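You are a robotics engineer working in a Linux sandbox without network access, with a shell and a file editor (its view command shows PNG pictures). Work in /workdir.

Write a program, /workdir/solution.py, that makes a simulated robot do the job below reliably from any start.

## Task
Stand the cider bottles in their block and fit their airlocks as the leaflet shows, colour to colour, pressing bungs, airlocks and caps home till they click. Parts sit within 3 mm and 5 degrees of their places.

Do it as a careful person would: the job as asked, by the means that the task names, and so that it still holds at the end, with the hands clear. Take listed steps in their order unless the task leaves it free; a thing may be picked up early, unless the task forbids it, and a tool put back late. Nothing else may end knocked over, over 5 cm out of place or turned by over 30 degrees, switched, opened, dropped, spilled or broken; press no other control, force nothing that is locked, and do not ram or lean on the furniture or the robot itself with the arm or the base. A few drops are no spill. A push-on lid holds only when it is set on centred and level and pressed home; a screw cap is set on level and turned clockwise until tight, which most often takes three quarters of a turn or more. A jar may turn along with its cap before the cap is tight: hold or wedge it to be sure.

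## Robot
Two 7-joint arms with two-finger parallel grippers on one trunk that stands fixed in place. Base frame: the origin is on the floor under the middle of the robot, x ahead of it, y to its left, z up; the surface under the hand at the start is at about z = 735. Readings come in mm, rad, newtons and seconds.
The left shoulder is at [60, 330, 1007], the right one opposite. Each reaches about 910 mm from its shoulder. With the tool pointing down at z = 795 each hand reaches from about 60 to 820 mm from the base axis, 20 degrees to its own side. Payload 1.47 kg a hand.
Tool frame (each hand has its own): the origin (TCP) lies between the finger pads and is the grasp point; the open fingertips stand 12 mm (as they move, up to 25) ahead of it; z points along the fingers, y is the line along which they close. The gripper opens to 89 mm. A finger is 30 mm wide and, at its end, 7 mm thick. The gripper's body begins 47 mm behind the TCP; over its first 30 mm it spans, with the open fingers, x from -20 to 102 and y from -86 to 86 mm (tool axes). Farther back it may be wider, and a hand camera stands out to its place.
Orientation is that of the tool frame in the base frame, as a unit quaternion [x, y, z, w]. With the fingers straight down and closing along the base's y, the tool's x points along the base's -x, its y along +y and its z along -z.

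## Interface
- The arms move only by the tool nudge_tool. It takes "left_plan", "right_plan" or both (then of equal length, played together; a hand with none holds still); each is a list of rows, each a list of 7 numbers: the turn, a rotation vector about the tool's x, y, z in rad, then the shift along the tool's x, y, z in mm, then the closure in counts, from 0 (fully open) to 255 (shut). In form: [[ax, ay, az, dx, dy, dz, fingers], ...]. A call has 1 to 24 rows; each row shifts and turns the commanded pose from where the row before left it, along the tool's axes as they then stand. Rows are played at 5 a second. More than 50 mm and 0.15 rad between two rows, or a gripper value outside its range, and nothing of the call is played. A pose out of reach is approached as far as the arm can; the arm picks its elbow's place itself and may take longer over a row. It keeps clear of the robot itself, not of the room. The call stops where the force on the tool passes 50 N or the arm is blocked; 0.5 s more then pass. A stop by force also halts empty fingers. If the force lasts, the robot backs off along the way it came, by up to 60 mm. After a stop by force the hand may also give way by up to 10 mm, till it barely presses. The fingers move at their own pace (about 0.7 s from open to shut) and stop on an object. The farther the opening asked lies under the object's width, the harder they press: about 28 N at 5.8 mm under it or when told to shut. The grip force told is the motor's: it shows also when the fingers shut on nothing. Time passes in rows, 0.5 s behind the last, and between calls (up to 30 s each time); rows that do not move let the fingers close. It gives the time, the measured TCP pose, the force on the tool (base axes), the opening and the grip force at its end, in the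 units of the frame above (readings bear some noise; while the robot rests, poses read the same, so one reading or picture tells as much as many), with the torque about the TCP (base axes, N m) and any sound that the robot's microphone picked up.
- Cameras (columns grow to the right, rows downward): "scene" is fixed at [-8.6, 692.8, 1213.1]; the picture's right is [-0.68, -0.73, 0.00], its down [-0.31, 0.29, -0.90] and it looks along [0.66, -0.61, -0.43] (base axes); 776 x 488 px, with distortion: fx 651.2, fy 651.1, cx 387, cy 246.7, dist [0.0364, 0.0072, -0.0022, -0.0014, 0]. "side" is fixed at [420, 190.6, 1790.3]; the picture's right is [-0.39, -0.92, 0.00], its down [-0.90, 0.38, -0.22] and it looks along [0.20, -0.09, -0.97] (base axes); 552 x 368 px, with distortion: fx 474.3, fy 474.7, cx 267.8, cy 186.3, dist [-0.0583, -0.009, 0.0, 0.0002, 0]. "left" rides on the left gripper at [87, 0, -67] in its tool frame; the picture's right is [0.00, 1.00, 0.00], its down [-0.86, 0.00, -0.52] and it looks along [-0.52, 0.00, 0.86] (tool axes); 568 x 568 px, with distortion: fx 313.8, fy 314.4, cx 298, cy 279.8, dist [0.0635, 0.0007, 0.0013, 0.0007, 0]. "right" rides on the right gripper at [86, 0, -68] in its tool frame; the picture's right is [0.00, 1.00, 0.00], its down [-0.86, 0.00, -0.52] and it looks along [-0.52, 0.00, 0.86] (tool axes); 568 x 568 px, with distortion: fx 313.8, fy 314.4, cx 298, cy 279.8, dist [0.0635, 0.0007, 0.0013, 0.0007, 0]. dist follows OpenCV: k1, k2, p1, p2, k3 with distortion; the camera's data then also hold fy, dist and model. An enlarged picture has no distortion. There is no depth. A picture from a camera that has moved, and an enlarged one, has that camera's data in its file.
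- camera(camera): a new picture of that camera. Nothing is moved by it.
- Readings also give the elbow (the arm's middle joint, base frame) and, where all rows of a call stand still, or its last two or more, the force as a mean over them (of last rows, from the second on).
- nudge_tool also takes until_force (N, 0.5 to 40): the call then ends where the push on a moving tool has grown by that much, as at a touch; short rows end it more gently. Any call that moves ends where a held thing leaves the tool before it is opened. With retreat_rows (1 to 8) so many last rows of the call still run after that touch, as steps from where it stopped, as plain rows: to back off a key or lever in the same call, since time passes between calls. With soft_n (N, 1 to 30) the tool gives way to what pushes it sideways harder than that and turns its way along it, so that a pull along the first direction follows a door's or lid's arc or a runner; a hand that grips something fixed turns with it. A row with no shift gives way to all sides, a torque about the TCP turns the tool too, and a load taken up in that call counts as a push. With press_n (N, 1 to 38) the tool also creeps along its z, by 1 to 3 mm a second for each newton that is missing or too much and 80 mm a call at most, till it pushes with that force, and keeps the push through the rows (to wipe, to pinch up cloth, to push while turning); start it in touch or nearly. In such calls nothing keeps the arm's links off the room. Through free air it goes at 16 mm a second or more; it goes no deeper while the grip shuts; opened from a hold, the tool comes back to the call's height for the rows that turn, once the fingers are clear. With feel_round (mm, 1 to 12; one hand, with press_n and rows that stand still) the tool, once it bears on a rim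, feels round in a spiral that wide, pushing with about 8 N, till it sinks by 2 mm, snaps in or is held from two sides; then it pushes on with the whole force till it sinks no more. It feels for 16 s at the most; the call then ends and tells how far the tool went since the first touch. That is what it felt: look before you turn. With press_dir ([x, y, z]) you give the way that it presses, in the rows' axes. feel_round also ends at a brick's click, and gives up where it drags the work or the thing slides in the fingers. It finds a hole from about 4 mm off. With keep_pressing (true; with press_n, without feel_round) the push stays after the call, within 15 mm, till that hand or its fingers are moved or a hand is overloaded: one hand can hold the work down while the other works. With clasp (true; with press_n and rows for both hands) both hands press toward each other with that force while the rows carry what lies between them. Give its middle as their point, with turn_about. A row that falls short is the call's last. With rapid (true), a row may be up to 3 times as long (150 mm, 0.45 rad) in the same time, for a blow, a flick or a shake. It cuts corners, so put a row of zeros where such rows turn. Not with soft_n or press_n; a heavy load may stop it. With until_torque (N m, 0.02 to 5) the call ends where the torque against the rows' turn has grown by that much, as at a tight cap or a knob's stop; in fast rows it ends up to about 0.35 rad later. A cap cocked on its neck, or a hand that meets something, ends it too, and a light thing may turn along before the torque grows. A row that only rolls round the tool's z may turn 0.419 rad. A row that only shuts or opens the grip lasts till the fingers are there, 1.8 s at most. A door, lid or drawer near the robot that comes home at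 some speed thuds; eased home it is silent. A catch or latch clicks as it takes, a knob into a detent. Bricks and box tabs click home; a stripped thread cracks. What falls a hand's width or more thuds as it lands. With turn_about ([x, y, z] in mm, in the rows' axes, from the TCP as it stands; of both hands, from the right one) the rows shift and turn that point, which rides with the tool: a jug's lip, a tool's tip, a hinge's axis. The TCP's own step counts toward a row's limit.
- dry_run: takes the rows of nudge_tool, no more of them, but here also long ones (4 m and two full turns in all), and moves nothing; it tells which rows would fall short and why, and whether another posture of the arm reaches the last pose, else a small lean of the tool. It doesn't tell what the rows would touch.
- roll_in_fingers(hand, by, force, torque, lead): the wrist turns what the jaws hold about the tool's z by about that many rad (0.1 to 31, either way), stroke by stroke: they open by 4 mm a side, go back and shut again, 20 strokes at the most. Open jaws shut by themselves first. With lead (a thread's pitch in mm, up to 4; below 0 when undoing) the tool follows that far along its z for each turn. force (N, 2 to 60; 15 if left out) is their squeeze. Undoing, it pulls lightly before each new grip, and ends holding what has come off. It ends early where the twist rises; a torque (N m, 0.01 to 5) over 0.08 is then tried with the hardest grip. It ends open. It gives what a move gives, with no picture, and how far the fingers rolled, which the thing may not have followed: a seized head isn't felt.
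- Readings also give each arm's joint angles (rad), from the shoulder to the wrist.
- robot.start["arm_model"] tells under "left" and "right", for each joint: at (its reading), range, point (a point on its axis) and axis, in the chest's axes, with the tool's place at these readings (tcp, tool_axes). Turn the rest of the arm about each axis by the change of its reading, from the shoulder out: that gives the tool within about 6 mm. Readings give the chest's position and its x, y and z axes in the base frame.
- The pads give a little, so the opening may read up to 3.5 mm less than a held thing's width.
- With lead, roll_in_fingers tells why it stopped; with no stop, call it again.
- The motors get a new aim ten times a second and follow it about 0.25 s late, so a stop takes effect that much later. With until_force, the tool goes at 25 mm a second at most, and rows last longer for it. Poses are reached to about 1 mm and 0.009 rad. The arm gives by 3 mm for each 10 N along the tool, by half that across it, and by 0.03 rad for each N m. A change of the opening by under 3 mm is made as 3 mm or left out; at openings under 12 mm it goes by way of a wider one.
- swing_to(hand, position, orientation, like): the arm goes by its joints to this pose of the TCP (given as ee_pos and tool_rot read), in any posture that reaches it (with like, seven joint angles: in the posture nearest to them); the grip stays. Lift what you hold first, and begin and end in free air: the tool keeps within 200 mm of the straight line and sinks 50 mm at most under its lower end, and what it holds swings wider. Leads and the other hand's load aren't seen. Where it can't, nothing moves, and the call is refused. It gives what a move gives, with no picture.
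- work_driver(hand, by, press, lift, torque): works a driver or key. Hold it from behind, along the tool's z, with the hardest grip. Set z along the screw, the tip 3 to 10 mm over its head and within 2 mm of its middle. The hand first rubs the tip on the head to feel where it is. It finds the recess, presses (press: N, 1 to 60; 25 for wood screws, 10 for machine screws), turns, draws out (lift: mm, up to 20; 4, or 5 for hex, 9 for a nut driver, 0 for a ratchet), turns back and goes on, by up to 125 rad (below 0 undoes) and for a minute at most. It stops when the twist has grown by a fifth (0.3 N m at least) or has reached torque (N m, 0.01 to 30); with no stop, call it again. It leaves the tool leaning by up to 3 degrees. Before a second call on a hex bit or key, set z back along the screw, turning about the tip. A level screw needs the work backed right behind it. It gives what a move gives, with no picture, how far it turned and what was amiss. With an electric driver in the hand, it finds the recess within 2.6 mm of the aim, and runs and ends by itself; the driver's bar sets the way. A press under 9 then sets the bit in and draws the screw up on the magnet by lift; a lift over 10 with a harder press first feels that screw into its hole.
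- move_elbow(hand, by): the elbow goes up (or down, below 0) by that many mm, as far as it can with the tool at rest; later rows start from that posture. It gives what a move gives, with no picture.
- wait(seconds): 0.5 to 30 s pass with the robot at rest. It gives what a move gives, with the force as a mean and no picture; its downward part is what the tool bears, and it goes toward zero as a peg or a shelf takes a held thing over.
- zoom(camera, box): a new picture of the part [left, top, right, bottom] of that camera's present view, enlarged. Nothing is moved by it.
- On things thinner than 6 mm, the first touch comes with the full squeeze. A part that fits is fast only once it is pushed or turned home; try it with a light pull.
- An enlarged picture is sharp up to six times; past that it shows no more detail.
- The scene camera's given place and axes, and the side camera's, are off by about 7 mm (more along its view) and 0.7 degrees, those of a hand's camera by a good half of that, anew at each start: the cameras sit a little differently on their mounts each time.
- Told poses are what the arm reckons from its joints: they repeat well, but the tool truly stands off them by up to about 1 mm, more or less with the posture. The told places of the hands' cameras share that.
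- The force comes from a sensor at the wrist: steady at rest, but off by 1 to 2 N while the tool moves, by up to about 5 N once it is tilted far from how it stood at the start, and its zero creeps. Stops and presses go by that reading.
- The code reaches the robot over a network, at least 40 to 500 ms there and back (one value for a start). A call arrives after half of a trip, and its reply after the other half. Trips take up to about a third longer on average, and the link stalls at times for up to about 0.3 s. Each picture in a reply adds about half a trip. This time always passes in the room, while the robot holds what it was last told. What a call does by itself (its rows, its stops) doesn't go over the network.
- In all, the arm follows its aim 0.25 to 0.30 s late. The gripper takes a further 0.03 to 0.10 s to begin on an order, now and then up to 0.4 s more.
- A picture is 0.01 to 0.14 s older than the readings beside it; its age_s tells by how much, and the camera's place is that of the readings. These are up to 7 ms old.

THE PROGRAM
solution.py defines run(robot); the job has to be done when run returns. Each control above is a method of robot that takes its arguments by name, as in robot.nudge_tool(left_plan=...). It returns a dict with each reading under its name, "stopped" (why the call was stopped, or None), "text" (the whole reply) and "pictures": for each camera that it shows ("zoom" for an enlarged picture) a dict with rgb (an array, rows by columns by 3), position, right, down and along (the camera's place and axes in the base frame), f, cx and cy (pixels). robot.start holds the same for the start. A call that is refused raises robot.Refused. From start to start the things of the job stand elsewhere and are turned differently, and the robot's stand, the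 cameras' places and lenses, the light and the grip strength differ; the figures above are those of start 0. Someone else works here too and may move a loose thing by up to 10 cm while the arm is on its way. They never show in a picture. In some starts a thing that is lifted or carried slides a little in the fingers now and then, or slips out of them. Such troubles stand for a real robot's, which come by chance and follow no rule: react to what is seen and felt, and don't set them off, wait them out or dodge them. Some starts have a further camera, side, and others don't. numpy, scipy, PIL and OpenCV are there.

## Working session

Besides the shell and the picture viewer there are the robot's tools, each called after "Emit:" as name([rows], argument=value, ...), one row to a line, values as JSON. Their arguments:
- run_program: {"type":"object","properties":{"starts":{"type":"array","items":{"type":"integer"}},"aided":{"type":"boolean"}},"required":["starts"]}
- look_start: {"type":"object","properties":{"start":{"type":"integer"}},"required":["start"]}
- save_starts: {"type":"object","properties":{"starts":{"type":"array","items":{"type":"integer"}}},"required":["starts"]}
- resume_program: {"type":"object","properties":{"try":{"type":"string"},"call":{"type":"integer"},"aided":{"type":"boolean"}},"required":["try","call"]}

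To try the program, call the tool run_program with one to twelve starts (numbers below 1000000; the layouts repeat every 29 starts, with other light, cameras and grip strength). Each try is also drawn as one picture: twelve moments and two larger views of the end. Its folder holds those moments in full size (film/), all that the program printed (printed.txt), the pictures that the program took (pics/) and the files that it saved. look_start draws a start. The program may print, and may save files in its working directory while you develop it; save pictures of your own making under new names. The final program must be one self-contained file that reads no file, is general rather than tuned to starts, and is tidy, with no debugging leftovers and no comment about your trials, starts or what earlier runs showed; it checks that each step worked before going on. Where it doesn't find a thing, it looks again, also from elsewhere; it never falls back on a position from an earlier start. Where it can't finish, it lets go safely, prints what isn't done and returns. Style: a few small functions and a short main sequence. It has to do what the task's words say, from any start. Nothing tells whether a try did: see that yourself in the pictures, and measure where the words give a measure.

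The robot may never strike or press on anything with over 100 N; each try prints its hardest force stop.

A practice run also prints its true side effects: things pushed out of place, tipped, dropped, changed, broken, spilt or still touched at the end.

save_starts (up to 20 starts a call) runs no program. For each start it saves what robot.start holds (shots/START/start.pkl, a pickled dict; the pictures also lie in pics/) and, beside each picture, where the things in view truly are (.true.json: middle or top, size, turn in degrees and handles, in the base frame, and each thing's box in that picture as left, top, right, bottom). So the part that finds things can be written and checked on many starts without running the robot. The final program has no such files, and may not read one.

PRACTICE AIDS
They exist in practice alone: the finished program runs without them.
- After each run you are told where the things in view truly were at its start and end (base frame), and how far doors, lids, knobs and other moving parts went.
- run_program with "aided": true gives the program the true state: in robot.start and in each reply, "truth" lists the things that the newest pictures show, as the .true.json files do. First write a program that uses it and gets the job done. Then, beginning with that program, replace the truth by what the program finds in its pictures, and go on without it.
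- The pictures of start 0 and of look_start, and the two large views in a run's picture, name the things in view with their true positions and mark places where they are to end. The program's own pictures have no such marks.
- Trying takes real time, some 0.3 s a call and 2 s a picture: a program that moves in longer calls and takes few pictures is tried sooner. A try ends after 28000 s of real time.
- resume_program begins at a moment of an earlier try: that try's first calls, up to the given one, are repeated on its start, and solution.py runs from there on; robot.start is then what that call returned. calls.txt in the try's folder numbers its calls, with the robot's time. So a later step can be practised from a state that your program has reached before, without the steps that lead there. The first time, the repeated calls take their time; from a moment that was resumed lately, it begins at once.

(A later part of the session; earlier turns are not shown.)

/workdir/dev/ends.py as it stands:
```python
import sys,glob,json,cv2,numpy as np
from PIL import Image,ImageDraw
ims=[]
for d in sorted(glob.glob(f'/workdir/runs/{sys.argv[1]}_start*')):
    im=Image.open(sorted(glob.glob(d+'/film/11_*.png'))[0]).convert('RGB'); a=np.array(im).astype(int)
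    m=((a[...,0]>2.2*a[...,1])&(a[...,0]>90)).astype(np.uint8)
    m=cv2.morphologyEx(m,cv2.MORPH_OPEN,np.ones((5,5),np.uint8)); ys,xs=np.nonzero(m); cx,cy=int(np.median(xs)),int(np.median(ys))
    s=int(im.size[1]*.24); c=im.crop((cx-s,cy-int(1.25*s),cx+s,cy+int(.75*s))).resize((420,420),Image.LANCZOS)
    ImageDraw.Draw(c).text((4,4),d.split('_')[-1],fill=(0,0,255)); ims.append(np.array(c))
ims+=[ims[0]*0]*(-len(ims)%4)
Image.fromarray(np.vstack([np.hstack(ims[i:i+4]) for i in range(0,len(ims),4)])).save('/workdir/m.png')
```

```bash
cd /workdir; sed -n 1,520p solution.py
```

```text
"""Stands two cider bottles in their block, labels to the front, and fits bungs, airlocks, floats and caps.

Lengths are in mm and poses are 4x4 matrices in the base frame. A part's own frame has its
origin under the part's middle and z up, as the part stands when it is assembled.
"""
import copy
import itertools
from collections import namedtuple
from contextlib import suppress
from dataclasses import dataclass

import cv2
import numpy as np
from numpy.linalg import inv, norm
from scipy.spatial.transform import Rotation

UP = np.array([0.0, 0.0, 1.0])
TABLE = 735.0


class Trouble(Exception):
    """A step did not go as planned."""


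# ---------------------------------------------------------------- geometry

def frame(position=(0, 0, 0), turn=(0, 0, 0)):
    """The pose with this position and rotation vector."""
    pose = np.eye(4)
    pose[:3, :3] = Rotation.from_rotvec(turn).as_matrix()
    pose[:3, 3] = position
    return pose


def framed(position, axes):
    """The pose with this position and these x, y and z axes."""
    return frame(position, Rotation.from_matrix(np.transpose(axes)).as_rotvec())


def turn_of(poses):
    return Rotation.from_matrix(poses[..., :3, :3]).as_rotvec()


def yawed(angle):
    return frame(turn=(0, 0, angle))


def shifted(pose, offset):
    return frame(offset) @ pose


def apply(pose, points):
    return np.asarray(points, float) @ pose[:3, :3].T + pose[:3, 3]


def unit(vector):
    return vector / norm(vector, axis=-1, keepdims=True)


def wrap(angle):
    return (angle + np.pi) % (2 * np.pi) - np.pi


def angle_between(a, b):
    return float(np.arccos(np.clip(unit(a) @ unit(b), -1, 1)))


def heading(vector):
    return float(np.arctan2(vector[1], vector[0]))


def first(items):
    return items[0]


def circle(count):
    return np.arange(count) * 2 * np.pi / count


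def lathe(*profile):
    """Points on the circles (height, radius) about z."""
    c, s = np.cos(circle(40)), np.sin(circle(40))
    return np.vstack([np.column_stack([r * c, r * s, np.full(40, h)]) for h, r in profile])


def box(xs, ys, zs):
    return np.array(list(itertools.product(xs, ys, zs)), float)


# ---------------------------------------------------------------- the things

HOLES = {'red': (-56, 5.8, 0), 'green': (56, 5.8, 0)}

# Each shape is a stack of convex pieces; 'colour' stands for the part's own red or green.
# Flat pieces are rims and marks that show in pictures.
SHAPES = {
    'bottle': [('any', lathe((0, 27), (3, 29), (35, 29))),
               ('colour', lathe((35, 29.3), (88.3, 29.3))),
               ('amber', lathe((88.3, 29), (95, 29), (111.5, 21.3), (127, 12.8))),
               ('glass', lathe((127, 13.5), (150, 13.5))),
               ('rim', lathe((150.1, 13.5))),
               ('rim', lathe((150.2, 10.6)))],
    'bung': [('colour', lathe((0, 7.5), (3.8, 8.8), (16, 8.8))),
             ('colour', lathe((16, 14), (30, 14))),
             ('colour', lathe((30.1, 14))),
             ('any', lathe((30.2, 5.5)))],
    'airlock': [('colour', lathe((0, 2.9), (1.5, 4), (20, 4))),
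                ('colour', lathe((20, 9), (24, 9))),
                ('colour', lathe((24, 9), (30, 17.5), (34, 17.5))),
                ('glass', lathe((34, 17.5), (75, 17.5))),
                ('rim', lathe((75.1, 17.5))),
                ('rim', lathe((75.2, 14.8))),
                ('rim', lathe((34.1, 4), (61, 4)))],
    'float': [('pale', lathe((0, 11.2), (31.7, 11.1))),
              ('pale', lathe((31.7, 11.1), (34, 11.1), (34.7, 10.8), (35, 10.1))),
              ('pale', lathe((-0.1, 11.2))),
              ('pale', lathe((-0.2, 8.8)))],
    'cap': [('colour', lathe((0, 21), (9, 21))),
            ('colour', lathe((9, 21.1), (11.9, 21.1), (12.7, 20.7), (13, 20))),
            ('colour', lathe((-0.1, 21))),
            ('colour', lathe((-0.2, 18.8)))],
    'block': [('wood', box((-115, 115), (-55, 55), (0, 46))),
              ('red', box((-82, -30), (-50, -31), (46.3,))),
              ('green', box((30, 82), (-50, -31), (46.3,))),
              ('any', lathe((46.1, 30.4)) + HOLES['red']),
              ('any', lathe((46.1, 30.4)) + HOLES['green'])],
    'holder': [('wood', box((-65, 65), (-25, 25), (0, 26)))],
    'leaflet': [('pale', box((-210, 210), (y, 195), (0, 1.9 * (y + 35)))) for y in range(0, 140, 35)],
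    'clutter': [('any', box((0, 700), (-800, 800), (0, 160)))],
}
BOXES = ('block', 'holder', 'leaflet', 'clutter')
# These look alike both ways up but for the bore in their lower end, which is their last piece.
CUPS = ('float', 'cap')


@dataclass(eq=False)
class Thing:
    kind: str
    colour: str = ''
    pose: np.ndarray = None

    def __str__(self):
        return f'{self.colour} {self.kind}'.strip()

    @property
    def shape(self):
        """Each piece's material and its points in the thing's own frame."""
        return [(self.colour if material == 'colour' else material, points) for material, points in SHAPES[self.kind]]

    @property
    def points(self):
        return np.vstack([points for _, points in SHAPES[self.kind]])

    @property
    def height(self):
        return self.points[:, 2].max()

    @property
    def middle(self):
        return apply(self.pose, self.height / 2 * UP)

    def at(self, pose):
        return Thing(self.kind, self.colour, pose)

    def turned_over(self):
        return self.at(self.pose @ frame(self.height * UP, (np.pi, 0, 0)))

    def distance(self, points):
        """How far the points lie outside the boxes or cylinders round the pieces."""
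        x, y, z = np.tensordot(self.pose[:3, :3].T, np.moveaxis(points - self.pose[:3, 3], -1, 0), 1)
        local = np.array([x, y, z] if self.kind in BOXES else [np.sqrt(x * x + y * y), z])
        distances = []
        for material, corners in SHAPES[self.kind]:
            low, high = (bound[-len(local):].reshape(-1, *[1] * x.ndim) for bound in (corners.min(0), corners.max(0)))
            if high[-1] > low[-1] and material != 'rim':
                beyond = np.maximum(local - high, low - local)
                distances.append(np.sqrt(np.sum(np.maximum(beyond, 0) ** 2, 0)) + np.minimum(beyond.max(0), 0))
        return np.min(distances, 0)

    def balls(self):
        """Small balls (x, y, z, radius) on the part's rims, in its own frame."""
        return np.insert(self.points[::5], 3, 3, axis=1)


def fingertip(width):
    """How far the fingertips stand ahead of the TCP at this opening."""
    return np.sqrt(55 ** 2 - (width / 2 - 9) ** 2) - 30.22


def finger_shape(width):
    """The fingers' pads, plates and links in the tool frame."""
    tip, side, bend = fingertip(width), 0.507 * width - 0.19, np.linspace(0, np.pi / 2, 5)
    pieces = []
    for inner, outer, back, half, corner in ((0, 1.4, 0.33, 14.73, 3.1), (1.4, 6.15, 0, 16.68, 4),
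                                             (6.15, 13.14, 11, 8.36, 0.4)):
        rim = [*zip(half + corner * (np.cos(bend) - 1), tip - back + corner * (np.sin(bend) - 1)), (half, tip - 38)]
        points = np.vstack([box((-x, x), (side + inner, side + outer), (z,)) for x, z in rim])
        pieces += [('dark', points), ('dark', points * [1, -1, 1])]
    return pieces


def hand_shape(width):
    """All of the hand that its camera sees."""
    tip, side = fingertip(width), width / 2
    link = np.vstack([box((-14, 14), (side, side + 22), (tip - 32,)), box((-20, 20), (0, 66), (-55,))])
    return finger_shape(width) + [('dark', link), ('dark', link * [1, -1, 1]),
                                  ('dark', box((0, 42), (-120, 120), (-60, -46)))]


# ---------------------------------------------------------------- pictures

TABLE_TOP, WOOD, AMBER, PALE, GREEN, RED, DARK, ANY, HIDDEN = range(9)
LABELS = {'wood': WOOD, 'amber': AMBER, 'pale': PALE, 'green': GREEN, 'red': RED, 'dark': DARK, 'any': ANY,
          'glass': PALE, 'rim': ANY}
SEE_THROUGH = ('glass', 'rim')


def chroma(rgb):
    """Log ratios of red and of blue to green, and the brightness."""
    smooth = cv2.GaussianBlur(rgb.astype(np.float32), (0, 0), 0.8) + 8
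    red, green, blue = cv2.split(smooth)
    return np.log(red / green), np.log(blue / green), smooth.max(2)


def table_tint(rgb):
    red, blue, _ = chroma(rgb)
    yellow = (np.abs(red - 0.09) < 0.12) & (np.abs(blue + 0.45) < 0.17)
    return np.median(red[yellow]), np.median(blue[yellow])


def classify(rgb, tint):
    """The material of each pixel, judged against the table's colour; between table and pale it is left open."""
    red, blue, light = chroma(rgb)
    blue -= tint[1]
    warm = red - tint[0] + 0.3 * blue
    tests = (warm > 0.06, blue < -0.22, (blue > 0.14) & (warm < 0.07), warm < -0.17, warm > 0.4,
             (light < np.where(blue > 0.17, 70, 48)) & (np.abs(warm) < 0.2))
    labels = np.where(blue > 0.07, np.uint8(ANY), np.uint8(TABLE_TOP))
    for label, test in enumerate(tests, WOOD):
        labels[test] = label
    return labels


def sample(image, pixels, blend=cv2.INTER_LINEAR):
    x, y = np.moveaxis(pixels.astype(np.float32), -1, 0)
    return cv2.remap(image, x, y, blend, borderMode=cv2.BORDER_REPLICATE)


class View:
    """A picture without distortion, with its camera's pose and its pixels' materials."""

    def __init__(self, picture, tint, correction):
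        self.focal = np.array([picture['f'], picture.get('fy', picture['f'])])
        self.centre = np.array([picture['cx'], picture['cy']])
        self.told = framed(picture['position'], [picture[axis] for axis in ('right', 'down', 'along')])
        self.pose = self.told @ correction
        rgb = picture['rgb']
        shown = np.ones(rgb.shape[:2], np.uint8)
        if 'dist' in picture:
            lens = np.diag([*self.focal, 1.0])
            lens[:2, 2] = self.centre
            grid = cv2.initUndistortRectifyMap(lens, np.array(picture['dist']), None, lens, rgb.shape[1::-1],
                                               cv2.CV_32FC1)
            rgb = cv2.remap(rgb, *grid, cv2.INTER_LINEAR, borderMode=cv2.BORDER_REPLICATE)
            shown = cv2.remap(shown, *grid, cv2.INTER_NEAREST)
        self.labels = np.where(shown, classify(rgb, tint), np.uint8(HIDDEN))
        self.rgb = cv2.GaussianBlur(rgb.astype(np.float32), (0, 0), 0.7 if 'dist' in picture else 1.1)
        self.size = np.array(self.labels.shape[::-1])

    def copy(self):
        twin = copy.copy(self)
        twin.labels = self.labels.copy()
        return twin

    @property
    def eye(self):
        return self.pose[:3, 3]

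    def project(self, points):
        local = (np.asarray(points) - self.eye) @ self.pose[:3, :3]
        return self.centre + self.focal * local[..., :2] / np.maximum(local[..., 2:], 10)

    def ray(self, pixels):
        flat = (pixels - self.centre) / self.focal
        return unit(np.append(flat, np.ones_like(flat[..., :1]), -1) @ self.pose[:3, :3].T)

    def scale(self, point):
        """Millimetres a pixel at this point."""
        return max((point - self.eye) @ self.pose[:3, 2], 10) / self.focal[0]

    def holds(self, pixels, border=0):
        return np.all((pixels >= border) & (pixels <= self.size - 1 - border), -1)

    def labels_at(self, pixels):
        return np.where(self.holds(pixels), sample(self.labels, pixels, cv2.INTER_NEAREST), HIDDEN)

    def silhouettes(self, shape, pose):
        """Each piece's material, the pixels round it and their points, the nearest piece first."""
        height = (self.eye - pose[:3, 3]) @ pose[:3, 2]
        for material, points in sorted(shape, key=lambda piece: abs(piece[1][:, 2].mean() - height)):
            pixels = self.project(apply(pose, points))
            hull = cv2.convexHull(pixels.astype(np.float32), returnPoints=False)[:, 0]
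            yield material, pixels[hull], points[hull]

    def hide(self, shape, pose, margin):
        for _, pixels, _ in self.silhouettes(shape, pose):
            fill(self.labels, pixels, HIDDEN, margin)


def fill(image, pixels, value, margin=0):
    corners = np.round(np.clip(pixels, -2000, 2000) * 16).astype(np.int32)
    cv2.fillConvexPoly(image, corners, value, shift=4)
    if margin:
        cv2.polylines(image, [corners], True, value, 2 * margin + 1, shift=4)


# ---------------------------------------------------------------- laying shapes on edges

class Outline:
    """Points on a shape's visible outlines in a view, and the edges that the picture shows near each."""

    def __init__(self, view, shape, pose, reach):
        self.view = view
        self.grain = view.scale(apply(pose, shape[0][1].mean(0)))
        covered = (view.labels == HIDDEN).astype(np.uint8)
        found = []
        for material, pixels, points in view.silhouettes(shape, pose):
            sides = np.roll(pixels, -1, 0) - pixels
            lengths = np.append(0, np.cumsum(norm(sides, axis=1)))
            at = np.interp(np.linspace(0, lengths[-1], 90, endpoint=False), lengths, np.arange(len(lengths)))
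            index = np.minimum(at.astype(int), len(sides) - 1)
            spots = points[index] + (at - index)[:, None] * (np.roll(points, -1, 0) - points)[index]
            seen = view.project(apply(pose, spots))
            shown = view.holds(seen, 3) & (sample(covered, seen[None], cv2.INTER_NEAREST)[0] == 0)
            label = ANY if LABELS[material] == PALE else LABELS[material]
            weight = np.sqrt(lengths[-1] * self.grain / 90)
            found.append(np.column_stack([spots, unit(sides[index, ::-1] * [1, -1] + 1e-9),
                                          np.full((90, 2), (label, weight))])[shown])
            if material not in SEE_THROUGH:
                fill(covered, pixels, 1, 2)
        found = np.vstack(found)
        self.points, self.normals, self.weights = found[:, :3], found[:, 3:5], found[:, 6]
        self.pixels = view.project(apply(pose, self.points))
        self.offsets, self.strengths = np.zeros((2, len(found), 4))
        if len(found):
            self.search(found[:, 5:6], int(reach / self.grain) + 4)

    def search(self, materials, span):
        """The four strongest edges along each normal that have the right material inside."""
        rays = self.pixels[:, None] + self.normals[:, None] * np.arange(-span - 2, span + 3)[:, None]
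        colours = sample(self.view.rgb, rays)
        steps = norm(colours[:, 2:] - colours[:, :-2], axis=2) / (colours[:, 1:-1].max(2) + 50)
        before, step, after = steps[:, :-2], steps[:, 1:-1], steps[:, 2:]
        labels = self.view.labels_at(rays)
        inside = labels[:, :-4]
        fitting = np.select([(inside == materials) | (materials == ANY), inside == ANY], [1, 0.5], 0.15)
        fitting *= (labels[:, 2:-2] != HIDDEN) & ((materials != DARK) | (labels[:, 4:] != DARK))
        strengths = ((step >= before) & (step > after)) * fitting * step ** 2 / (step ** 2 + 0.07 ** 2)
        offsets = np.arange(-span, span + 1) + (after - before) / np.maximum(4 * step - 2 * before - 2 * after, 1e-6)
        best = np.argsort(-strengths, 1)[:, :4]
        self.strengths = np.take_along_axis(strengths, best, 1)
        self.offsets = np.clip(np.take_along_axis(offsets, best, 1), -span - 1, span + 1) * self.grain

    def shifts(self, pose):
        """How far each point moves along its normal, in mm, when the shape takes this pose."""
        return np.sum((self.view.project(apply(pose, self.points)) - self.pixels) * self.normals, 1) * self.grain


def align(sights, place, spread, reaches):
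    """The offsets that best lay shapes on the pictures' edges, and the share of outline then matched.

    sights lists a view and a shape for each pose that place(offsets) gives; spread tells how
    large each offset is likely to be.
    """
    spread = np.array(spread, float)
    offsets, share = np.zeros(len(spread)), 0.0
    guesses = np.random.default_rng(0).normal(size=(1200, len(spread))) * np.linspace(0, 1.6, 1200)[:, None]
    for reach in reaches:
        outlines = [Outline(*sight, pose, reach) for sight, pose in zip(sights, place(offsets * spread))]
        edges, strengths, weights = (np.concatenate([getattr(outline, name) for outline in outlines])
                                     for name in ('offsets', 'strengths', 'weights'))
        if len(edges) < 12:
            return offsets * spread, 0.0
        grains = np.concatenate([np.full((len(outline.points), 1), outline.grain) for outline in outlines])
        slopes = 100 * np.column_stack([
            np.concatenate([outline.shifts(pose) for outline, pose in zip(outlines, place((offsets + probe) * spread))])
            for probe in 0.01 * np.eye(len(spread))])

        def support(step, width):
            errors = edges - (step @ slopes.T)[..., None]
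            return strengths / (1 + (errors / np.hypot(width, 0.6 * grains)) ** 2) ** 2

        step = np.zeros(len(spread))
        if reach == reaches[0]:
            merits = support(guesses, reach / 6).max(2) @ weights / weights.sum()
            step = guesses[np.argmax(merits - 0.004 * np.sum(guesses ** 2, 1))]
        for width in reach * np.array([0.3, 0.3, 0.25, 0.2, 0.15, 0.15]) + 0.15:
            votes = support(step, width)
            nearest = edges[np.arange(len(edges)), votes.argmax(1)]
            trust = 0.06 * weights * votes.max(1) / (0.12 + 0.3 * grains[:, 0]) ** 2
            step = np.linalg.solve(slopes.T @ (trust[:, None] * slopes) + np.eye(len(spread)),
                                   slopes.T @ (trust * nearest) - offsets)
        offsets = offsets + step
        share = support(step, 0.7).max(1) @ weights / weights.sum()
    return offsets * spread, share


def refine(thing, views, spread, reaches=(8, 3, 1.5), pivot=None, shape=None):
    """The thing's pose as the views show it, shifted and turned about a pivot, and the share matched."""
    pivot = frame(thing.middle) if pivot is None else pivot
    free = np.flatnonzero(spread)

    def place(offsets):
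        change = np.zeros(6)
        change[free] = offsets
        return [pivot @ frame(change[:3], change[3:]) @ inv(pivot) @ thing.pose] * len(views)

    offsets, share = align([(view, shape or thing.shape) for view in views], place, np.array(spread)[free], reaches)
    return place(offsets)[0], share


# ---------------------------------------------------------------- finding things

# The tilts at which a thing can rest.
RESTS = {'holder': (0,), 'bottle': (0, 90), 'airlock': (90, 0, 180), 'cap': (0, 90), 'bung': (0, 68, 90, 180),
         'float': (0, 90)}
# Up to this x the floor may show before the table's edge.
WOODEN_FLOOR = 320


def painted(view, thing):
    """The materials that the thing would show in a window of the view, and that window."""
    pieces = list(view.silhouettes(thing.shape, thing.pose))
    pixels = np.vstack([outline for _, outline, _ in pieces])
    low, high = np.clip([pixels.min(0) - 6, pixels.max(0) + 7], 0, view.size).astype(int)
    canvas = np.zeros((high - low)[::-1], np.uint8)
    if canvas.size:
        for material, outline, _ in reversed(pieces):
            fill(canvas, outline - low, LABELS[material])
    return canvas, (slice(low[1], high[1]), slice(low[0], high[0]))


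def agreement(thing, views):
    """From -1 to 1: how well the views' materials fill the thing's picture and end at its border."""
    gains, areas = 0.0, 1e-6
    for view in views:
        if (thing.middle - view.eye) @ view.pose[:3, 2] < 60:
            continue
        canvas, window = painted(view, thing)
        if canvas.any():
            labels = view.labels[window]
            telling = (canvas > 0) & (canvas != ANY) & (labels < DARK)
            grown = cv2.dilate(np.where(canvas == ANY, 0, canvas), np.ones((9, 9), np.uint8))
            spill = (cv2.dilate(canvas, np.ones((3, 3), np.uint8)) == 0) & (grown > 0) & (labels == grown)
            miss = np.where(labels == TABLE_TOP, 1, 0.5)[telling & (labels != canvas)].sum()
            weight = view.scale(thing.middle) ** 2
            gains += weight * (np.sum(telling & (labels == canvas)) - miss - np.sum(spill))
            areas += weight * (0.7 * np.sum(telling) + 0.3 * np.sum((canvas > 0) & (canvas != ANY)))
    return gains / areas * min(areas / 250, 1)


def is_shown(thing, views):
    """Whether all of the thing lies within one of the views."""
    return any(view.holds(view.project(apply(thing.pose, thing.points)), 8).all() for view in views)


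def explain(thing, views):
    """Marks the thing's pixels as accounted for."""
    for view in views:
        if thing.kind == 'leaflet':
            view.hide(thing.shape, thing.pose, 2)
            continue
        canvas, window = painted(view, thing)
        if canvas.any() and (thing.middle - view.eye) @ view.pose[:3, 2] > 60:
            labels = view.labels[window]
            for material, _ in thing.shape:
                index = LABELS[material]
                near = cv2.dilate((canvas == index).astype(np.uint8), np.ones((5, 5), np.uint8)) > 0
                labels[near & ((labels == index) | (thing.kind not in BOXES) & (labels != TABLE_TOP))
                       & (labels != HIDDEN)] = ANY


def patches(view, material):
    """Rays to the middles of a material's patches."""
    mask = cv2.morphologyEx((view.labels == LABELS[material]).astype(np.uint8), cv2.MORPH_OPEN,
                            np.ones((3, 3), np.uint8))
    _, _, stats, middles = cv2.connectedComponentsWithStats(mask)
    areas = stats[1:, cv2.CC_STAT_AREA]
    return view.ray(middles[1:][(areas > 24) & (areas < 20000)])


def clues(views, material):
    """Points over the table where a material's patches meet, the best attested first."""
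    rays = [(view.eye, ray) for view in views for ray in patches(view, material) if ray[2] < -0.2]
    points = [eye + ray * (TABLE + 16 - eye[2]) / ray[2] for eye, ray in rays]
    for (eye, ray), (other_eye, other_ray) in itertools.combinations(rays, 2):
        if ray @ other_ray < 0.985 and eye is not other_eye:
            lengths = np.linalg.lstsq(np.column_stack([ray, -other_ray]), other_eye - eye, rcond=None)[0]
            ends = np.array([eye + lengths[0] * ray, other_eye + lengths[1] * other_ray])
            if norm(ends[0] - ends[1]) < 8:
                points.append(ends.mean(0))
    low, high = (WOODEN_FLOOR if material == 'wood' else 240, -560, TABLE), (1000, 760, 830)
    points = np.array([point for point in points if np.all((point > low) & (point < high))])
    found = []
    while len(points) and len(found) < 24:
        close = norm(points[:, None] - points, axis=2) < 9
        group = close[np.argmax(close.sum(1))]
        found.append(points[group].mean(0))
        points = points[~group]
    return found


def support_height(point, things):
    """The top of whatever lies under the point."""
    boxes = [thing for thing in things if thing.kind in ('block', 'holder')]
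    return max([TABLE] + [TABLE + thing.height for thing in boxes
                          if thing.distance(np.append(point[:2], TABLE + 10)) < 0])


def lowered(thing, pose, height):
```

Emit:
run_program(starts=[1051,1052,1053,1054,1055,1056,1057,1058,1059,1060,1061,1062])

```text
start 1051: the program ran to its end; ended at 720 s after 450 calls; force stops 0; side effects: none; picture: runs/045_start1051/film.png
truly, at the start (base frame, mm): bottle block middle [697.0, 152.0, 758.0], turned -179.0 degrees; apple cider bottle middle [683.0, 284.0, 810.0], turned 68.0 degrees; float middle [474.0, 215.0, 752.0], turned -80.0 degrees; pear cider bottle middle [455.0, -128.0, 810.0], turned 40.0 degrees; float middle [495.0, -18.0, 752.0], turned -155.0 degrees; bung middle [787.0, 363.0, 750.0], turned -166.0 degrees; airlock middle [523.0, 72.0, 753.0], turned -160.0 degrees; airlock cap middle [736.0, 498.0, 741.0], turned -24.0 degrees; bung middle [731.0, -43.0, 750.0], turned -18.0 degrees; airlock middle [673.0, 12.0, 753.0], turned 175.0 degrees; airlock cap middle [689.0, -309.0, 741.0], turned -153.0 degrees; airlock holder middle [644.0, -210.0, 748.0], turned -90.0 degrees; airlock holder middle [644.0, 390.0, 748.0], turned -90.0 degrees
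truly, at the end (base frame, mm): bottle block middle [698.0, 152.0, 758.0], turned -179.0 degrees; apple cider bottle middle [754.0, 147.0, 822.0], turned -179.0 degrees; float middle [754.0, 147.0, 942.0], turned 55.0 degrees; pear cider bottle middle [643.0, 145.0, 822.0], turned -178.0 degrees; float middle [642.0, 144.0, 942.0], turned 66.0 degrees; bung middle [754.0, 147.0, 896.0], turned 178.0 degrees; airlock middle [754.0, 147.0, 928.0], turned 83.0 degrees; airlock cap middle [754.0, 147.0, 963.0], turned -128.0 degrees; bung middle [643.0, 145.0, 896.0], turned 20.0 degrees; airlock middle [643.0, 145.0, 928.0], turned -147.0 degrees; airlock cap middle [643.0, 145.0, 963.0], turned 57.0 degrees

start 1052: the program ran to its end; ended at 788 s after 416 calls; force stops 0; side effects: none; picture: runs/045_start1052/film.png
truly, at the start (base frame, mm): bottle block middle [688.0, 35.0, 758.0], turned -153.0 degrees; apple cider bottle middle [661.0, 203.0, 810.0], turned -71.0 degrees; float middle [559.0, 414.0, 752.0], turned 103.0 degrees; pear cider bottle middle [766.0, -271.0, 810.0], turned -111.0 degrees; float middle [842.0, -142.0, 752.0], turned -7.0 degrees; bung middle [548.0, 174.0, 750.0], turned 25.0 degrees; airlock middle [763.0, 356.0, 753.0], turned -55.0 degrees; airlock cap middle [333.0, 192.0, 741.0], turned -38.0 degrees; bung middle [510.0, -80.0, 750.0], turned -37.0 degrees; airlock middle [492.0, -210.0, 753.0], turned -6.0 degrees; airlock cap middle [430.0, 71.0, 741.0], turned -33.0 degrees; airlock holder middle [644.0, 340.0, 748.0], turned -90.0 degrees
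truly, at the end (base frame, mm): bottle block middle [689.0, 35.0, 758.0], turned -153.0 degrees; apple cider bottle middle [741.0, 54.0, 822.0], turned -154.0 degrees; float middle [642.0, 5.0, 942.0], turned -171.0 degrees; pear cider bottle middle [641.0, 4.0, 822.0], turned -155.0 degrees; float middle [742.0, 55.0, 942.0], turned -8.0 degrees; bung middle [741.0, 54.0, 896.0], turned 149.0 degrees; airlock middle [741.0, 54.0, 928.0], turned 75.0 degrees; airlock cap middle [741.0, 54.0, 963.0], turned 97.0 degrees; bung middle [641.0, 4.0, 896.0], turned -21.0 degrees; airlock middle [641.0, 4.0, 928.0], turned 149.0 degrees; airlock cap middle [641.0, 4.0, 963.0], turned -139.0 degrees

start 1053: the program ran to its end; ended at 929 s after 554 calls; force stops 0; side effects: none; picture: runs/045_start1053/film.png
truly, at the start (base frame, mm): bottle block middle [507.0, -140.0, 758.0], turned -142.0 degrees; apple cider bottle middle [710.0, 9.0, 810.0], turned 94.0 degrees; float middle [705.0, -128.0, 752.0], turned 65.0 degrees; pear cider bottle middle [650.0, -305.0, 810.0], turned 81.0 degrees; float middle [748.0, -366.0, 752.0], turned -20.0 degrees; bung middle [783.0, 169.0, 750.0], turned 24.0 degrees; airlock middle [734.0, 316.0, 753.0], turned 44.0 degrees; airlock cap middle [685.0, 93.0, 741.0], turned 22.0 degrees; bung middle [747.0, -182.0, 750.0], turned -173.0 degrees; airlock middle [454.0, -387.0, 753.0], turned -152.0 degrees; airlock cap middle [507.0, -314.0, 741.0], turned 4.0 degrees; airlock holder middle [644.0, -410.0, 748.0], turned -90.0 degrees; airlock holder middle [644.0, 190.0, 748.0], turned -90.0 degrees
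truly, at the end (base frame, mm): bottle block middle [507.0, -140.0, 758.0], turned -142.0 degrees; apple cider bottle middle [556.0, -109.0, 822.0], turned -142.0 degrees; float middle [556.0, -109.0, 942.0], turned 141.0 degrees; pear cider bottle middle [467.0, -178.0, 822.0], turned -142.0 degrees; float middle [468.0, -178.0, 942.0], turned 178.0 degrees; bung middle [556.0, -109.0, 896.0], turned -82.0 degrees; airlock middle [556.0, -109.0, 928.0], turned 52.0 degrees; airlock cap middle [556.0, -109.0, 963.0], turned 22.0 degrees; bung middle [467.0, -178.0, 896.0], turned 30.0 degrees; airlock middle [467.0, -178.0, 928.0], turned -74.0 degrees; airlock cap middle [467.0, -178.0, 963.0], turned 95.0 degrees
Trouble: the green bung is not where it was expected.
Trouble: the green bung cannot be set down as it is held.

start 1054: the program ran to its end; ended at 594 s after 405 calls; force stops 0; side effects: none; picture: runs/045_start1054/film.png
truly, at the start (base frame, mm): bottle block middle [506.0, 46.0, 758.0], turned -171.0 degrees; apple cider bottle middle [568.0, 193.0, 810.0], turned -56.0 degrees; float middle [676.0, 502.0, 752.0], turned -86.0 degrees; pear cider bottle middle [544.0, -156.0, 810.0], turned 130.0 degrees; float middle [677.0, 64.0, 752.0], turned 147.0 degrees; bung middle [730.0, 543.0, 750.0], turned -80.0 degrees; airlock middle [680.0, 336.0, 753.0], turned -119.0 degrees; airlock cap middle [669.0, 242.0, 741.0], turned 122.0 degrees; bung middle [760.0, 51.0, 750.0], turned -64.0 degrees; airlock middle [775.0, 131.0, 753.0], turned 148.0 degrees; airlock cap middle [739.0, -278.0, 741.0], turned -173.0 degrees; airlock holder middle [694.0, -160.0, 748.0], turned -90.0 degrees
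truly, at the end (base frame, mm): bottle block middle [507.0, 46.0, 758.0], turned -171.0 degrees; apple cider bottle middle [563.0, 49.0, 822.0], turned -170.0 degrees; float middle [452.0, 32.0, 942.0], turned 153.0 degrees; pear cider bottle middle [453.0, 32.0, 822.0], turned -170.0 degrees; float middle [563.0, 50.0, 942.0], turned 56.0 degrees; bung middle [563.0, 49.0, 896.0], turned -109.0 degrees; airlock middle [563.0, 49.0, 928.0], turned 152.0 degrees; airlock cap middle [563.0, 49.0, 963.0], turned -14.0 degrees; bung middle [453.0, 32.0, 896.0], turned -103.0 degrees; airlock middle [453.0, 32.0, 928.0], turned -121.0 degrees; airlock cap middle [453.0, 32.0, 963.0], turned 114.0 degrees

start 1055: the program ran to its end; ended at 697 s after 408 calls; force stops 0; side effects: none; picture: runs/045_start1055/film.png
truly, at the start (base frame, mm): bottle block middle [491.0, 43.0, 758.0], turned 154.0 degrees; apple cider bottle middle [866.0, 46.0, 810.0], turned -115.0 degrees; float middle [731.0, 89.0, 752.0], turned 124.0 degrees; pear cider bottle middle [588.0, -110.0, 810.0], turned 158.0 degrees; float middle [746.0, -122.0, 752.0], turned 21.0 degrees; bung middle [815.0, 182.0, 750.0], turned -140.0 degrees; airlock middle [590.0, 362.0, 753.0], turned 131.0 degrees; airlock cap middle [751.0, 154.0, 741.0], turned 120.0 degrees; bung middle [723.0, -64.0, 750.0], turned -154.0 degrees; airlock middle [584.0, -254.0, 753.0], turned 126.0 degrees; airlock cap middle [663.0, 80.0, 741.0], turned 151.0 degrees; airlock holder middle [744.0, 340.0, 748.0], turned -90.0 degrees; airlock holder middle [744.0, -260.0, 748.0], turned -90.0 degrees
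truly, at the end (base frame, mm): bottle block middle [492.0, 43.0, 758.0], turned 154.0 degrees; apple cider bottle middle [540.0, 12.0, 822.0], turned 156.0 degrees; float middle [540.0, 12.0, 942.0], turned 130.0 degrees; pear cider bottle middle [439.0, 62.0, 822.0], turned 153.0 degrees; float middle [439.0, 64.0, 942.0], turned 114.0 degrees; bung middle [540.0, 12.0, 896.0], turned -171.0 degrees; airlock middle [540.0, 12.0, 928.0], turned 63.0 degrees; airlock cap middle [540.0, 12.0, 963.0], turned 45.0 degrees; bung middle [439.0, 62.0, 896.0], turned -154.0 degrees; airlock middle [439.0, 62.0, 928.0], turned 126.0 degrees; airlock cap middle [439.0, 62.0, 963.0], turned 60.0 degrees

start 1056: the program ran to its end; ended at 689 s after 442 calls; force stops 0; side effects: none; picture: runs/045_start1056/film.png
truly, at the start (base frame, mm): bottle block middle [413.0, -136.0, 758.0], turned -159.0 degrees; apple cider bottle middle [500.0, 13.0, 810.0], turned -160.0 degrees; float middle [666.0, 155.0, 752.0], turned 27.0 degrees; pear cider bottle middle [733.0, -253.0, 810.0], turned 16.0 degrees; float middle [714.0, -40.0, 752.0], turned 153.0 degrees; bung middle [592.0, 70.0, 750.0], turned 157.0 degrees; airlock middle [498.0, 152.0, 753.0], turned -176.0 degrees; airlock cap middle [592.0, -48.0, 741.0], turned -75.0 degrees; bung middle [588.0, -262.0, 750.0], turned -131.0 degrees; airlock middle [740.0, -158.0, 753.0], turned -82.0 degrees; airlock cap middle [799.0, -408.0, 741.0], turned -139.0 degrees; airlock holder middle [644.0, 240.0, 748.0], turned -90.0 degrees; airlock holder middle [644.0, -360.0, 748.0], turned -90.0 degrees
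truly, at the end (base frame, mm): bottle block middle [413.0, -136.0, 758.0], turned -160.0 degrees; apple cider bottle middle [468.0, -121.0, 822.0], turned -160.0 degrees; float middle [364.0, -160.0, 942.0], turned 13.0 degrees; pear cider bottle middle [363.0, -160.0, 822.0], turned -159.0 degrees; float middle [468.0, -121.0, 942.0], turned -116.0 degrees; bung middle [468.0, -121.0, 896.0], turned 82.0 degrees; airlock middle [468.0, -121.0, 928.0], turned -15.0 degrees; airlock cap middle [468.0, -121.0, 963.0], turned -90.0 degrees; bung middle [363.0, -160.0, 896.0], turned 144.0 degrees; airlock middle [363.0, -160.0, 928.0], turned 124.0 degrees; airlock cap middle [363.0, -160.0, 963.0], turned -139.0 degrees
Trouble: the red airlock is not where it was expected.

start 1057: the program ran to its end; ended at 789 s after 444 calls; force stops 0; side effects: none; picture: runs/045_start1057/film.png
truly, at the start (base frame, mm): bottle block middle [525.0, 154.0, 758.0], turned 84.0 degrees; apple cider bottle middle [798.0, 164.0, 810.0], turned 17.0 degrees; float middle [408.0, 261.0, 752.0], turned -163.0 degrees; pear cider bottle middle [522.0, -154.0, 810.0], turned 89.0 degrees; float middle [765.0, 67.0, 752.0], turned 23.0 degrees; bung middle [502.0, 448.0, 750.0], turned 2.0 degrees; airlock middle [680.0, 138.0, 753.0], turned -144.0 degrees; airlock cap middle [659.0, 253.0, 741.0], turned 17.0 degrees; bung middle [557.0, -8.0, 750.0], turned -172.0 degrees; airlock middle [757.0, -179.0, 778.0], turned 41.0 degrees; airlock cap middle [690.0, 33.0, 741.0], turned 123.0 degrees; airlock holder middle [694.0, 390.0, 748.0], turned -90.0 degrees
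truly, at the end (base frame, mm): bottle block middle [525.0, 154.0, 758.0], turned 84.0 degrees; apple cider bottle middle [515.0, 98.0, 822.0], turned 85.0 degrees; float middle [515.0, 98.0, 942.0], turned -87.0 degrees; pear cider bottle middle [526.0, 210.0, 822.0], turned 84.0 degrees; float middle [526.0, 209.0, 942.0], turned 58.0 degrees; bung middle [515.0, 99.0, 896.0], turned 46.0 degrees; airlock middle [515.0, 99.0, 928.0], turned -96.0 degrees; airlock cap middle [515.0, 99.0, 963.0], turned 140.0 degrees; bung middle [526.0, 210.0, 896.0], turned -146.0 degrees; airlock middle [526.0, 210.0, 928.0], turned -64.0 degrees; airlock cap middle [526.0, 210.0, 963.0], turned -175.0 degrees

start 1058: the program ran to its end; ended at 842 s after 496 calls; force stops 0; side effects: none; picture: runs/045_start1058/film.png
truly, at the start (base frame, mm): bottle block middle [634.0, 40.0, 758.0], turned -90.0 degrees; apple cider bottle middle [622.0, 213.0, 810.0], turned 141.0 degrees; float middle [419.0, 152.0, 752.0], turned -167.0 degrees; pear cider bottle middle [750.0, -3.0, 810.0], turned 79.0 degrees; float middle [720.0, 83.0, 752.0], turned 51.0 degrees; bung middle [474.0, 41.0, 750.0], turned 76.0 degrees; airlock middle [524.0, 166.0, 753.0], turned 56.0 degrees; airlock cap middle [355.0, 222.0, 741.0], turned -87.0 degrees; bung middle [696.0, -157.0, 750.0], turned -66.0 degrees; airlock middle [731.0, -313.0, 753.0], turned -170.0 degrees; airlock cap middle [525.0, -40.0, 741.0], turned -54.0 degrees; airlock holder middle [644.0, 340.0, 748.0], turned -90.0 degrees; airlock holder middle [644.0, -260.0, 748.0], turned -90.0 degrees
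truly, at the end (base frame, mm): bottle block middle [634.0, 40.0, 758.0], turned -90.0 degrees; apple cider bottle middle [641.0, 97.0, 822.0], turned -90.0 degrees; float middle [640.0, -17.0, 942.0], turned -89.0 degrees; pear cider bottle middle [640.0, -16.0, 822.0], turned -89.0 degrees; float middle [642.0, 96.0, 942.0], turned 120.0 degrees; bung middle [641.0, 97.0, 896.0], turned -169.0 degrees; airlock middle [641.0, 97.0, 928.0], turned 149.0 degrees; airlock cap middle [641.0, 97.0, 963.0], turned -131.0 degrees; bung middle [640.0, -16.0, 896.0], turned 131.0 degrees; airlock middle [640.0, -16.0, 928.0], turned 132.0 degrees; airlock cap middle [640.0, -16.0, 963.0], turned -53.0 degrees
Trouble: the green airlock is not where it was expected.

start 1059: the program ran to its end; ended at 886 s after 490 calls; force stops 0; side effects: none; picture: runs/045_start1059/film.png
truly, at the start (base frame, mm): bottle block middle [704.0, 92.0, 758.0], turned 1.0 degrees; apple cider bottle middle [828.0, 309.0, 810.0], turned -93.0 degrees; float middle [659.0, 270.0, 752.0], turned 123.0 degrees; pear cider bottle middle [879.0, -211.0, 810.0], turned 172.0 degrees; float middle [755.0, 193.0, 752.0], turned 165.0 degrees; bung middle [517.0, 238.0, 750.0], turned 160.0 degrees; airlock middle [615.0, 348.0, 753.0], turned -92.0 degrees; airlock cap middle [511.0, -49.0, 741.0], turned -59.0 degrees; bung middle [702.0, -113.0, 750.0], turned 161.0 degrees; airlock middle [880.0, 209.0, 753.0], turned 94.0 degrees; airlock cap middle [602.0, -111.0, 741.0], turned 157.0 degrees; airlock holder middle [744.0, 390.0, 748.0], turned -90.0 degrees; airlock holder middle [744.0, -210.0, 748.0], turned -90.0 degrees
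truly, at the end (base frame, mm): bottle block middle [704.0, 92.0, 758.0], turned 1.0 degrees; apple cider bottle middle [650.0, 96.0, 822.0], turned 2.0 degrees; float middle [761.0, 99.0, 942.0], turned 139.0 degrees; pear cider bottle middle [762.0, 98.0, 822.0], turned 1.0 degrees; float middle [650.0, 97.0, 942.0], turned -101.0 degrees; bung middle [650.0, 96.0, 896.0], turned 14.0 degrees; airlock middle [650.0, 96.0, 928.0], turned -114.0 degrees; airlock cap middle [650.0, 96.0, 963.0], turned 136.0 degrees; bung middle [762.0, 98.0, 896.0], turned 175.0 degrees; airlock middle [762.0, 98.0, 928.0], turned 59.0 degrees; airlock cap middle [762.0, 98.0, 963.0], turned 83.0 degrees

start 1060: the program ran to its end; ended at 833 s after 473 calls; force stops 0; side effects: none; picture: runs/045_start1060/film.png
truly, at the start (base frame, mm): bottle block middle [611.0, -55.0, 758.0], turned 7.0 degrees; apple cider bottle middle [656.0, -237.0, 810.0], turned -18.0 degrees; float middle [498.0, 245.0, 752.0], turned -111.0 degrees; pear cider bottle middle [405.0, -284.0, 810.0], turned -81.0 degrees; float middle [825.0, -287.0, 752.0], turned -13.0 degrees; bung middle [724.0, 113.0, 750.0], turned 87.0 degrees; airlock middle [641.0, 124.0, 753.0], turned -27.0 degrees; airlock cap middle [825.0, 33.0, 741.0], turned 29.0 degrees; bung middle [549.0, -191.0, 750.0], turned -27.0 degrees; airlock middle [753.0, -273.0, 753.0], turned -1.0 degrees; airlock cap middle [459.0, -190.0, 741.0], turned 118.0 degrees; airlock holder middle [644.0, -410.0, 748.0], turned -90.0 degrees; airlock holder middle [644.0, 190.0, 748.0], turned -90.0 degrees
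truly, at the end (base frame, mm): bottle block middle [611.0, -55.0, 758.0], turned 7.0 degrees; apple cider bottle middle [555.0, -57.0, 822.0], turned 7.0 degrees; float middle [555.0, -57.0, 942.0], turned 74.0 degrees; pear cider bottle middle [665.0, -43.0, 822.0], turned 7.0 degrees; float middle [666.0, -44.0, 942.0], turned -81.0 degrees; bung middle [555.0, -57.0, 896.0], turned -51.0 degrees; airlock middle [555.0, -57.0, 928.0], turned -120.0 degrees; airlock cap middle [555.0, -57.0, 963.0], turned 106.0 degrees; bung middle [665.0, -43.0, 896.0], turned -52.0 degrees; airlock middle [665.0, -43.0, 928.0], turned -50.0 degrees; airlock cap middle [665.0, -43.0, 963.0], turned 57.0 degrees

start 1061: the program ran to its end; ended at 800 s after 470 calls; force stops 0; side effects: none; picture: runs/045_start1061/film.png
truly, at the start (base frame, mm): bottle block middle [658.0, 65.0, 758.0], turned 175.0 degrees; apple cider bottle middle [474.0, 83.0, 810.0], turned -50.0 degrees; float middle [431.0, 211.0, 752.0], turned 147.0 degrees; pear cider bottle middle [509.0, -193.0, 810.0], turned -69.0 degrees; float middle [771.0, -252.0, 752.0], turned 4.0 degrees; bung middle [774.0, 228.0, 750.0], turned -86.0 degrees; airlock middle [716.0, 207.0, 753.0], turned -104.0 degrees; airlock cap middle [630.0, 387.0, 741.0], turned 17.0 degrees; bung middle [643.0, -88.0, 750.0], turned -128.0 degrees; airlock middle [691.0, -188.0, 753.0], turned -37.0 degrees; airlock cap middle [580.0, -104.0, 741.0], turned 171.0 degrees; airlock holder middle [644.0, 290.0, 748.0], turned -90.0 degrees; airlock holder middle [644.0, -310.0, 748.0], turned -90.0 degrees
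truly, at the end (base frame, mm): bottle block middle [658.0, 65.0, 758.0], turned 175.0 degrees; apple cider bottle middle [714.0, 53.0, 822.0], turned 177.0 degrees; float middle [603.0, 64.0, 942.0], turned 115.0 degrees; pear cider bottle middle [603.0, 64.0, 822.0], turned 174.0 degrees; float middle [715.0, 52.0, 942.0], turned 57.0 degrees; bung middle [714.0, 53.0, 896.0], turned -88.0 degrees; airlock middle [714.0, 53.0, 928.0], turned 91.0 degrees; airlock cap middle [714.0, 53.0, 963.0], turned -118.0 degrees; bung middle [603.0, 64.0, 896.0], turned -174.0 degrees; airlock middle [603.0, 64.0, 928.0], turned -129.0 degrees; airlock cap middle [603.0, 64.0, 963.0], turned -144.0 degrees

start 1062: the program ran to its end; ended at 835 s after 496 calls; force stops 0; side effects: none; picture: runs/045_start1062/film.png
truly, at the start (base frame, mm): bottle block middle [725.0, 95.0, 758.0], turned 5.0 degrees; apple cider bottle middle [834.0, -85.0, 810.0], turned 75.0 degrees; float middle [520.0, 113.0, 752.0], turned 101.0 degrees; pear cider bottle middle [650.0, -33.0, 810.0], turned -144.0 degrees; float middle [573.0, -329.0, 752.0], turned 37.0 degrees; bung middle [708.0, 213.0, 750.0], turned 150.0 degrees; airlock middle [443.0, 128.0, 753.0], turned 123.0 degrees; airlock cap middle [564.0, 351.0, 741.0], turned -69.0 degrees; bung middle [791.0, -234.0, 750.0], turned -164.0 degrees; airlock middle [680.0, -218.0, 753.0], turned 150.0 degrees; airlock cap middle [591.0, -179.0, 741.0], turned 69.0 degrees; airlock holder middle [694.0, 290.0, 748.0], turned -90.0 degrees; airlock holder middle [694.0, -310.0, 748.0], turned -90.0 degrees
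truly, at the end (base frame, mm): bottle block middle [726.0, 95.0, 758.0], turned 5.0 degrees; apple cider bottle middle [671.0, 97.0, 822.0], turned 5.0 degrees; float middle [670.0, 96.0, 942.0], turned 43.0 degrees; pear cider bottle middle [781.0, 106.0, 822.0], turned 6.0 degrees; float middle [782.0, 105.0, 942.0], turned 85.0 degrees; bung middle [671.0, 97.0, 896.0], turned -123.0 degrees; airlock middle [671.0, 97.0, 928.0], turned -164.0 degrees; airlock cap middle [671.0, 97.0, 963.0], turned 155.0 degrees; bung middle [781.0, 106.0, 896.0], turned -49.0 degrees; airlock middle [781.0, 106.0, 928.0], turned -110.0 degrees; airlock cap middle [781.0, 106.0, 963.0], turned 38.0 degrees
```

```bash
cd /workdir; python3 dev/ends.py 045; OMP_NUM_THREADS=1 python3 dev/fo.py 045; for d in runs/045_*; do echo $d; cat $d/printed.txt; done
```

```text
045_start1051 367 r t46 sh0.55/0.81 x0.7 y0.6 |0.9|; 395 g t62 sh0.51/0.63 x-1.1 y0.6 |1.2|
045_start1052 344 r t32 sh0.61/0.95 x-0.5 y-0.4 |0.7|; 398 g t47 sh0.49/0.79 x0.1 y-1.2 |1.2|
045_start1053 509 r t61 sh0.54/0.76 x0.1 y-0.2 |0.2|; 536 g t61 sh0.49/0.70 x-0.7 y0.6 |1.0|
045_start1054 342 g t62 sh0.45/0.69 x0.1 y-0.6 |0.6|; 365 g t62 sh0.44/0.68 x-0.0 y0.5 |0.5|
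045_start1055 350 r t90 sh0.42/0.60 x-0.0 y-0.5 |0.5|; 375 g t46 sh0.46/0.72 x-1.5 y-1.6 |2.2|; 435 g t62 sh0.59/0.91 x1.5 y-1.5 |2.1|
045_start1056 392 r t77 sh0.45/0.65 x-0.0 y0.3 |0.3|; 417 g t47 sh0.49/0.80 x0.0 y0.7 |0.7|
045_start1057 379 g t63 sh0.52/0.68 x-0.4 y-0.6 |0.7|; 405 g t91 sh0.48/0.51 x0.6 y-0.4 |0.8|
045_start1058 451 g t60 sh0.49/0.68 x0.5 y0.4 |0.7|; 479 g t46 sh0.47/0.75 x0.7 y0.6 |1.0|
045_start1059 438 g t76 sh0.44/0.61 x0.4 y0.2 |0.5|; 468 g t90 sh0.47/0.54 x-0.8 y0.1 |0.8|
045_start1060 375 r t61 sh0.52/0.66 x-0.2 y0.1 |0.2|; 427 g t47 sh0.53/0.78 x-0.3 y1.3 |1.3|
045_start1061 406 r t90 sh0.46/0.60 x-0.4 y-0.7 |0.8|; 435 g t46 sh0.45/0.71 x0.1 y-0.0 |0.1|
045_start1062 442 r t47 sh0.46/0.78 x0.1 y0.6 |0.6|; 470 g t17 sh0.51/0.88 x-1.3 y1.3 |1.9|
[0.1 0.2 0.2 0.3 0.5 0.5 0.5 0.6 0.6 0.7 0.7 0.7 0.7 0.8 0.8 0.8 0.9 1.  1.  1.2 1.2 1.3 1.9 2.1 2.2]
runs/045_start1051
runs/045_start1052
runs/045_start1053
Trouble: the green bung is not where it was expected.
Trouble: the green bung cannot be set down as it is held.
runs/045_start1054
runs/045_start1055
runs/045_start1056
Trouble: the red airlock is not where it was expected.
runs/045_start1057
runs/045_start1058
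Trouble: the green airlock is not where it was expected.
runs/045_start1059
runs/045_start1060
runs/045_start1061
runs/045_start1062
```

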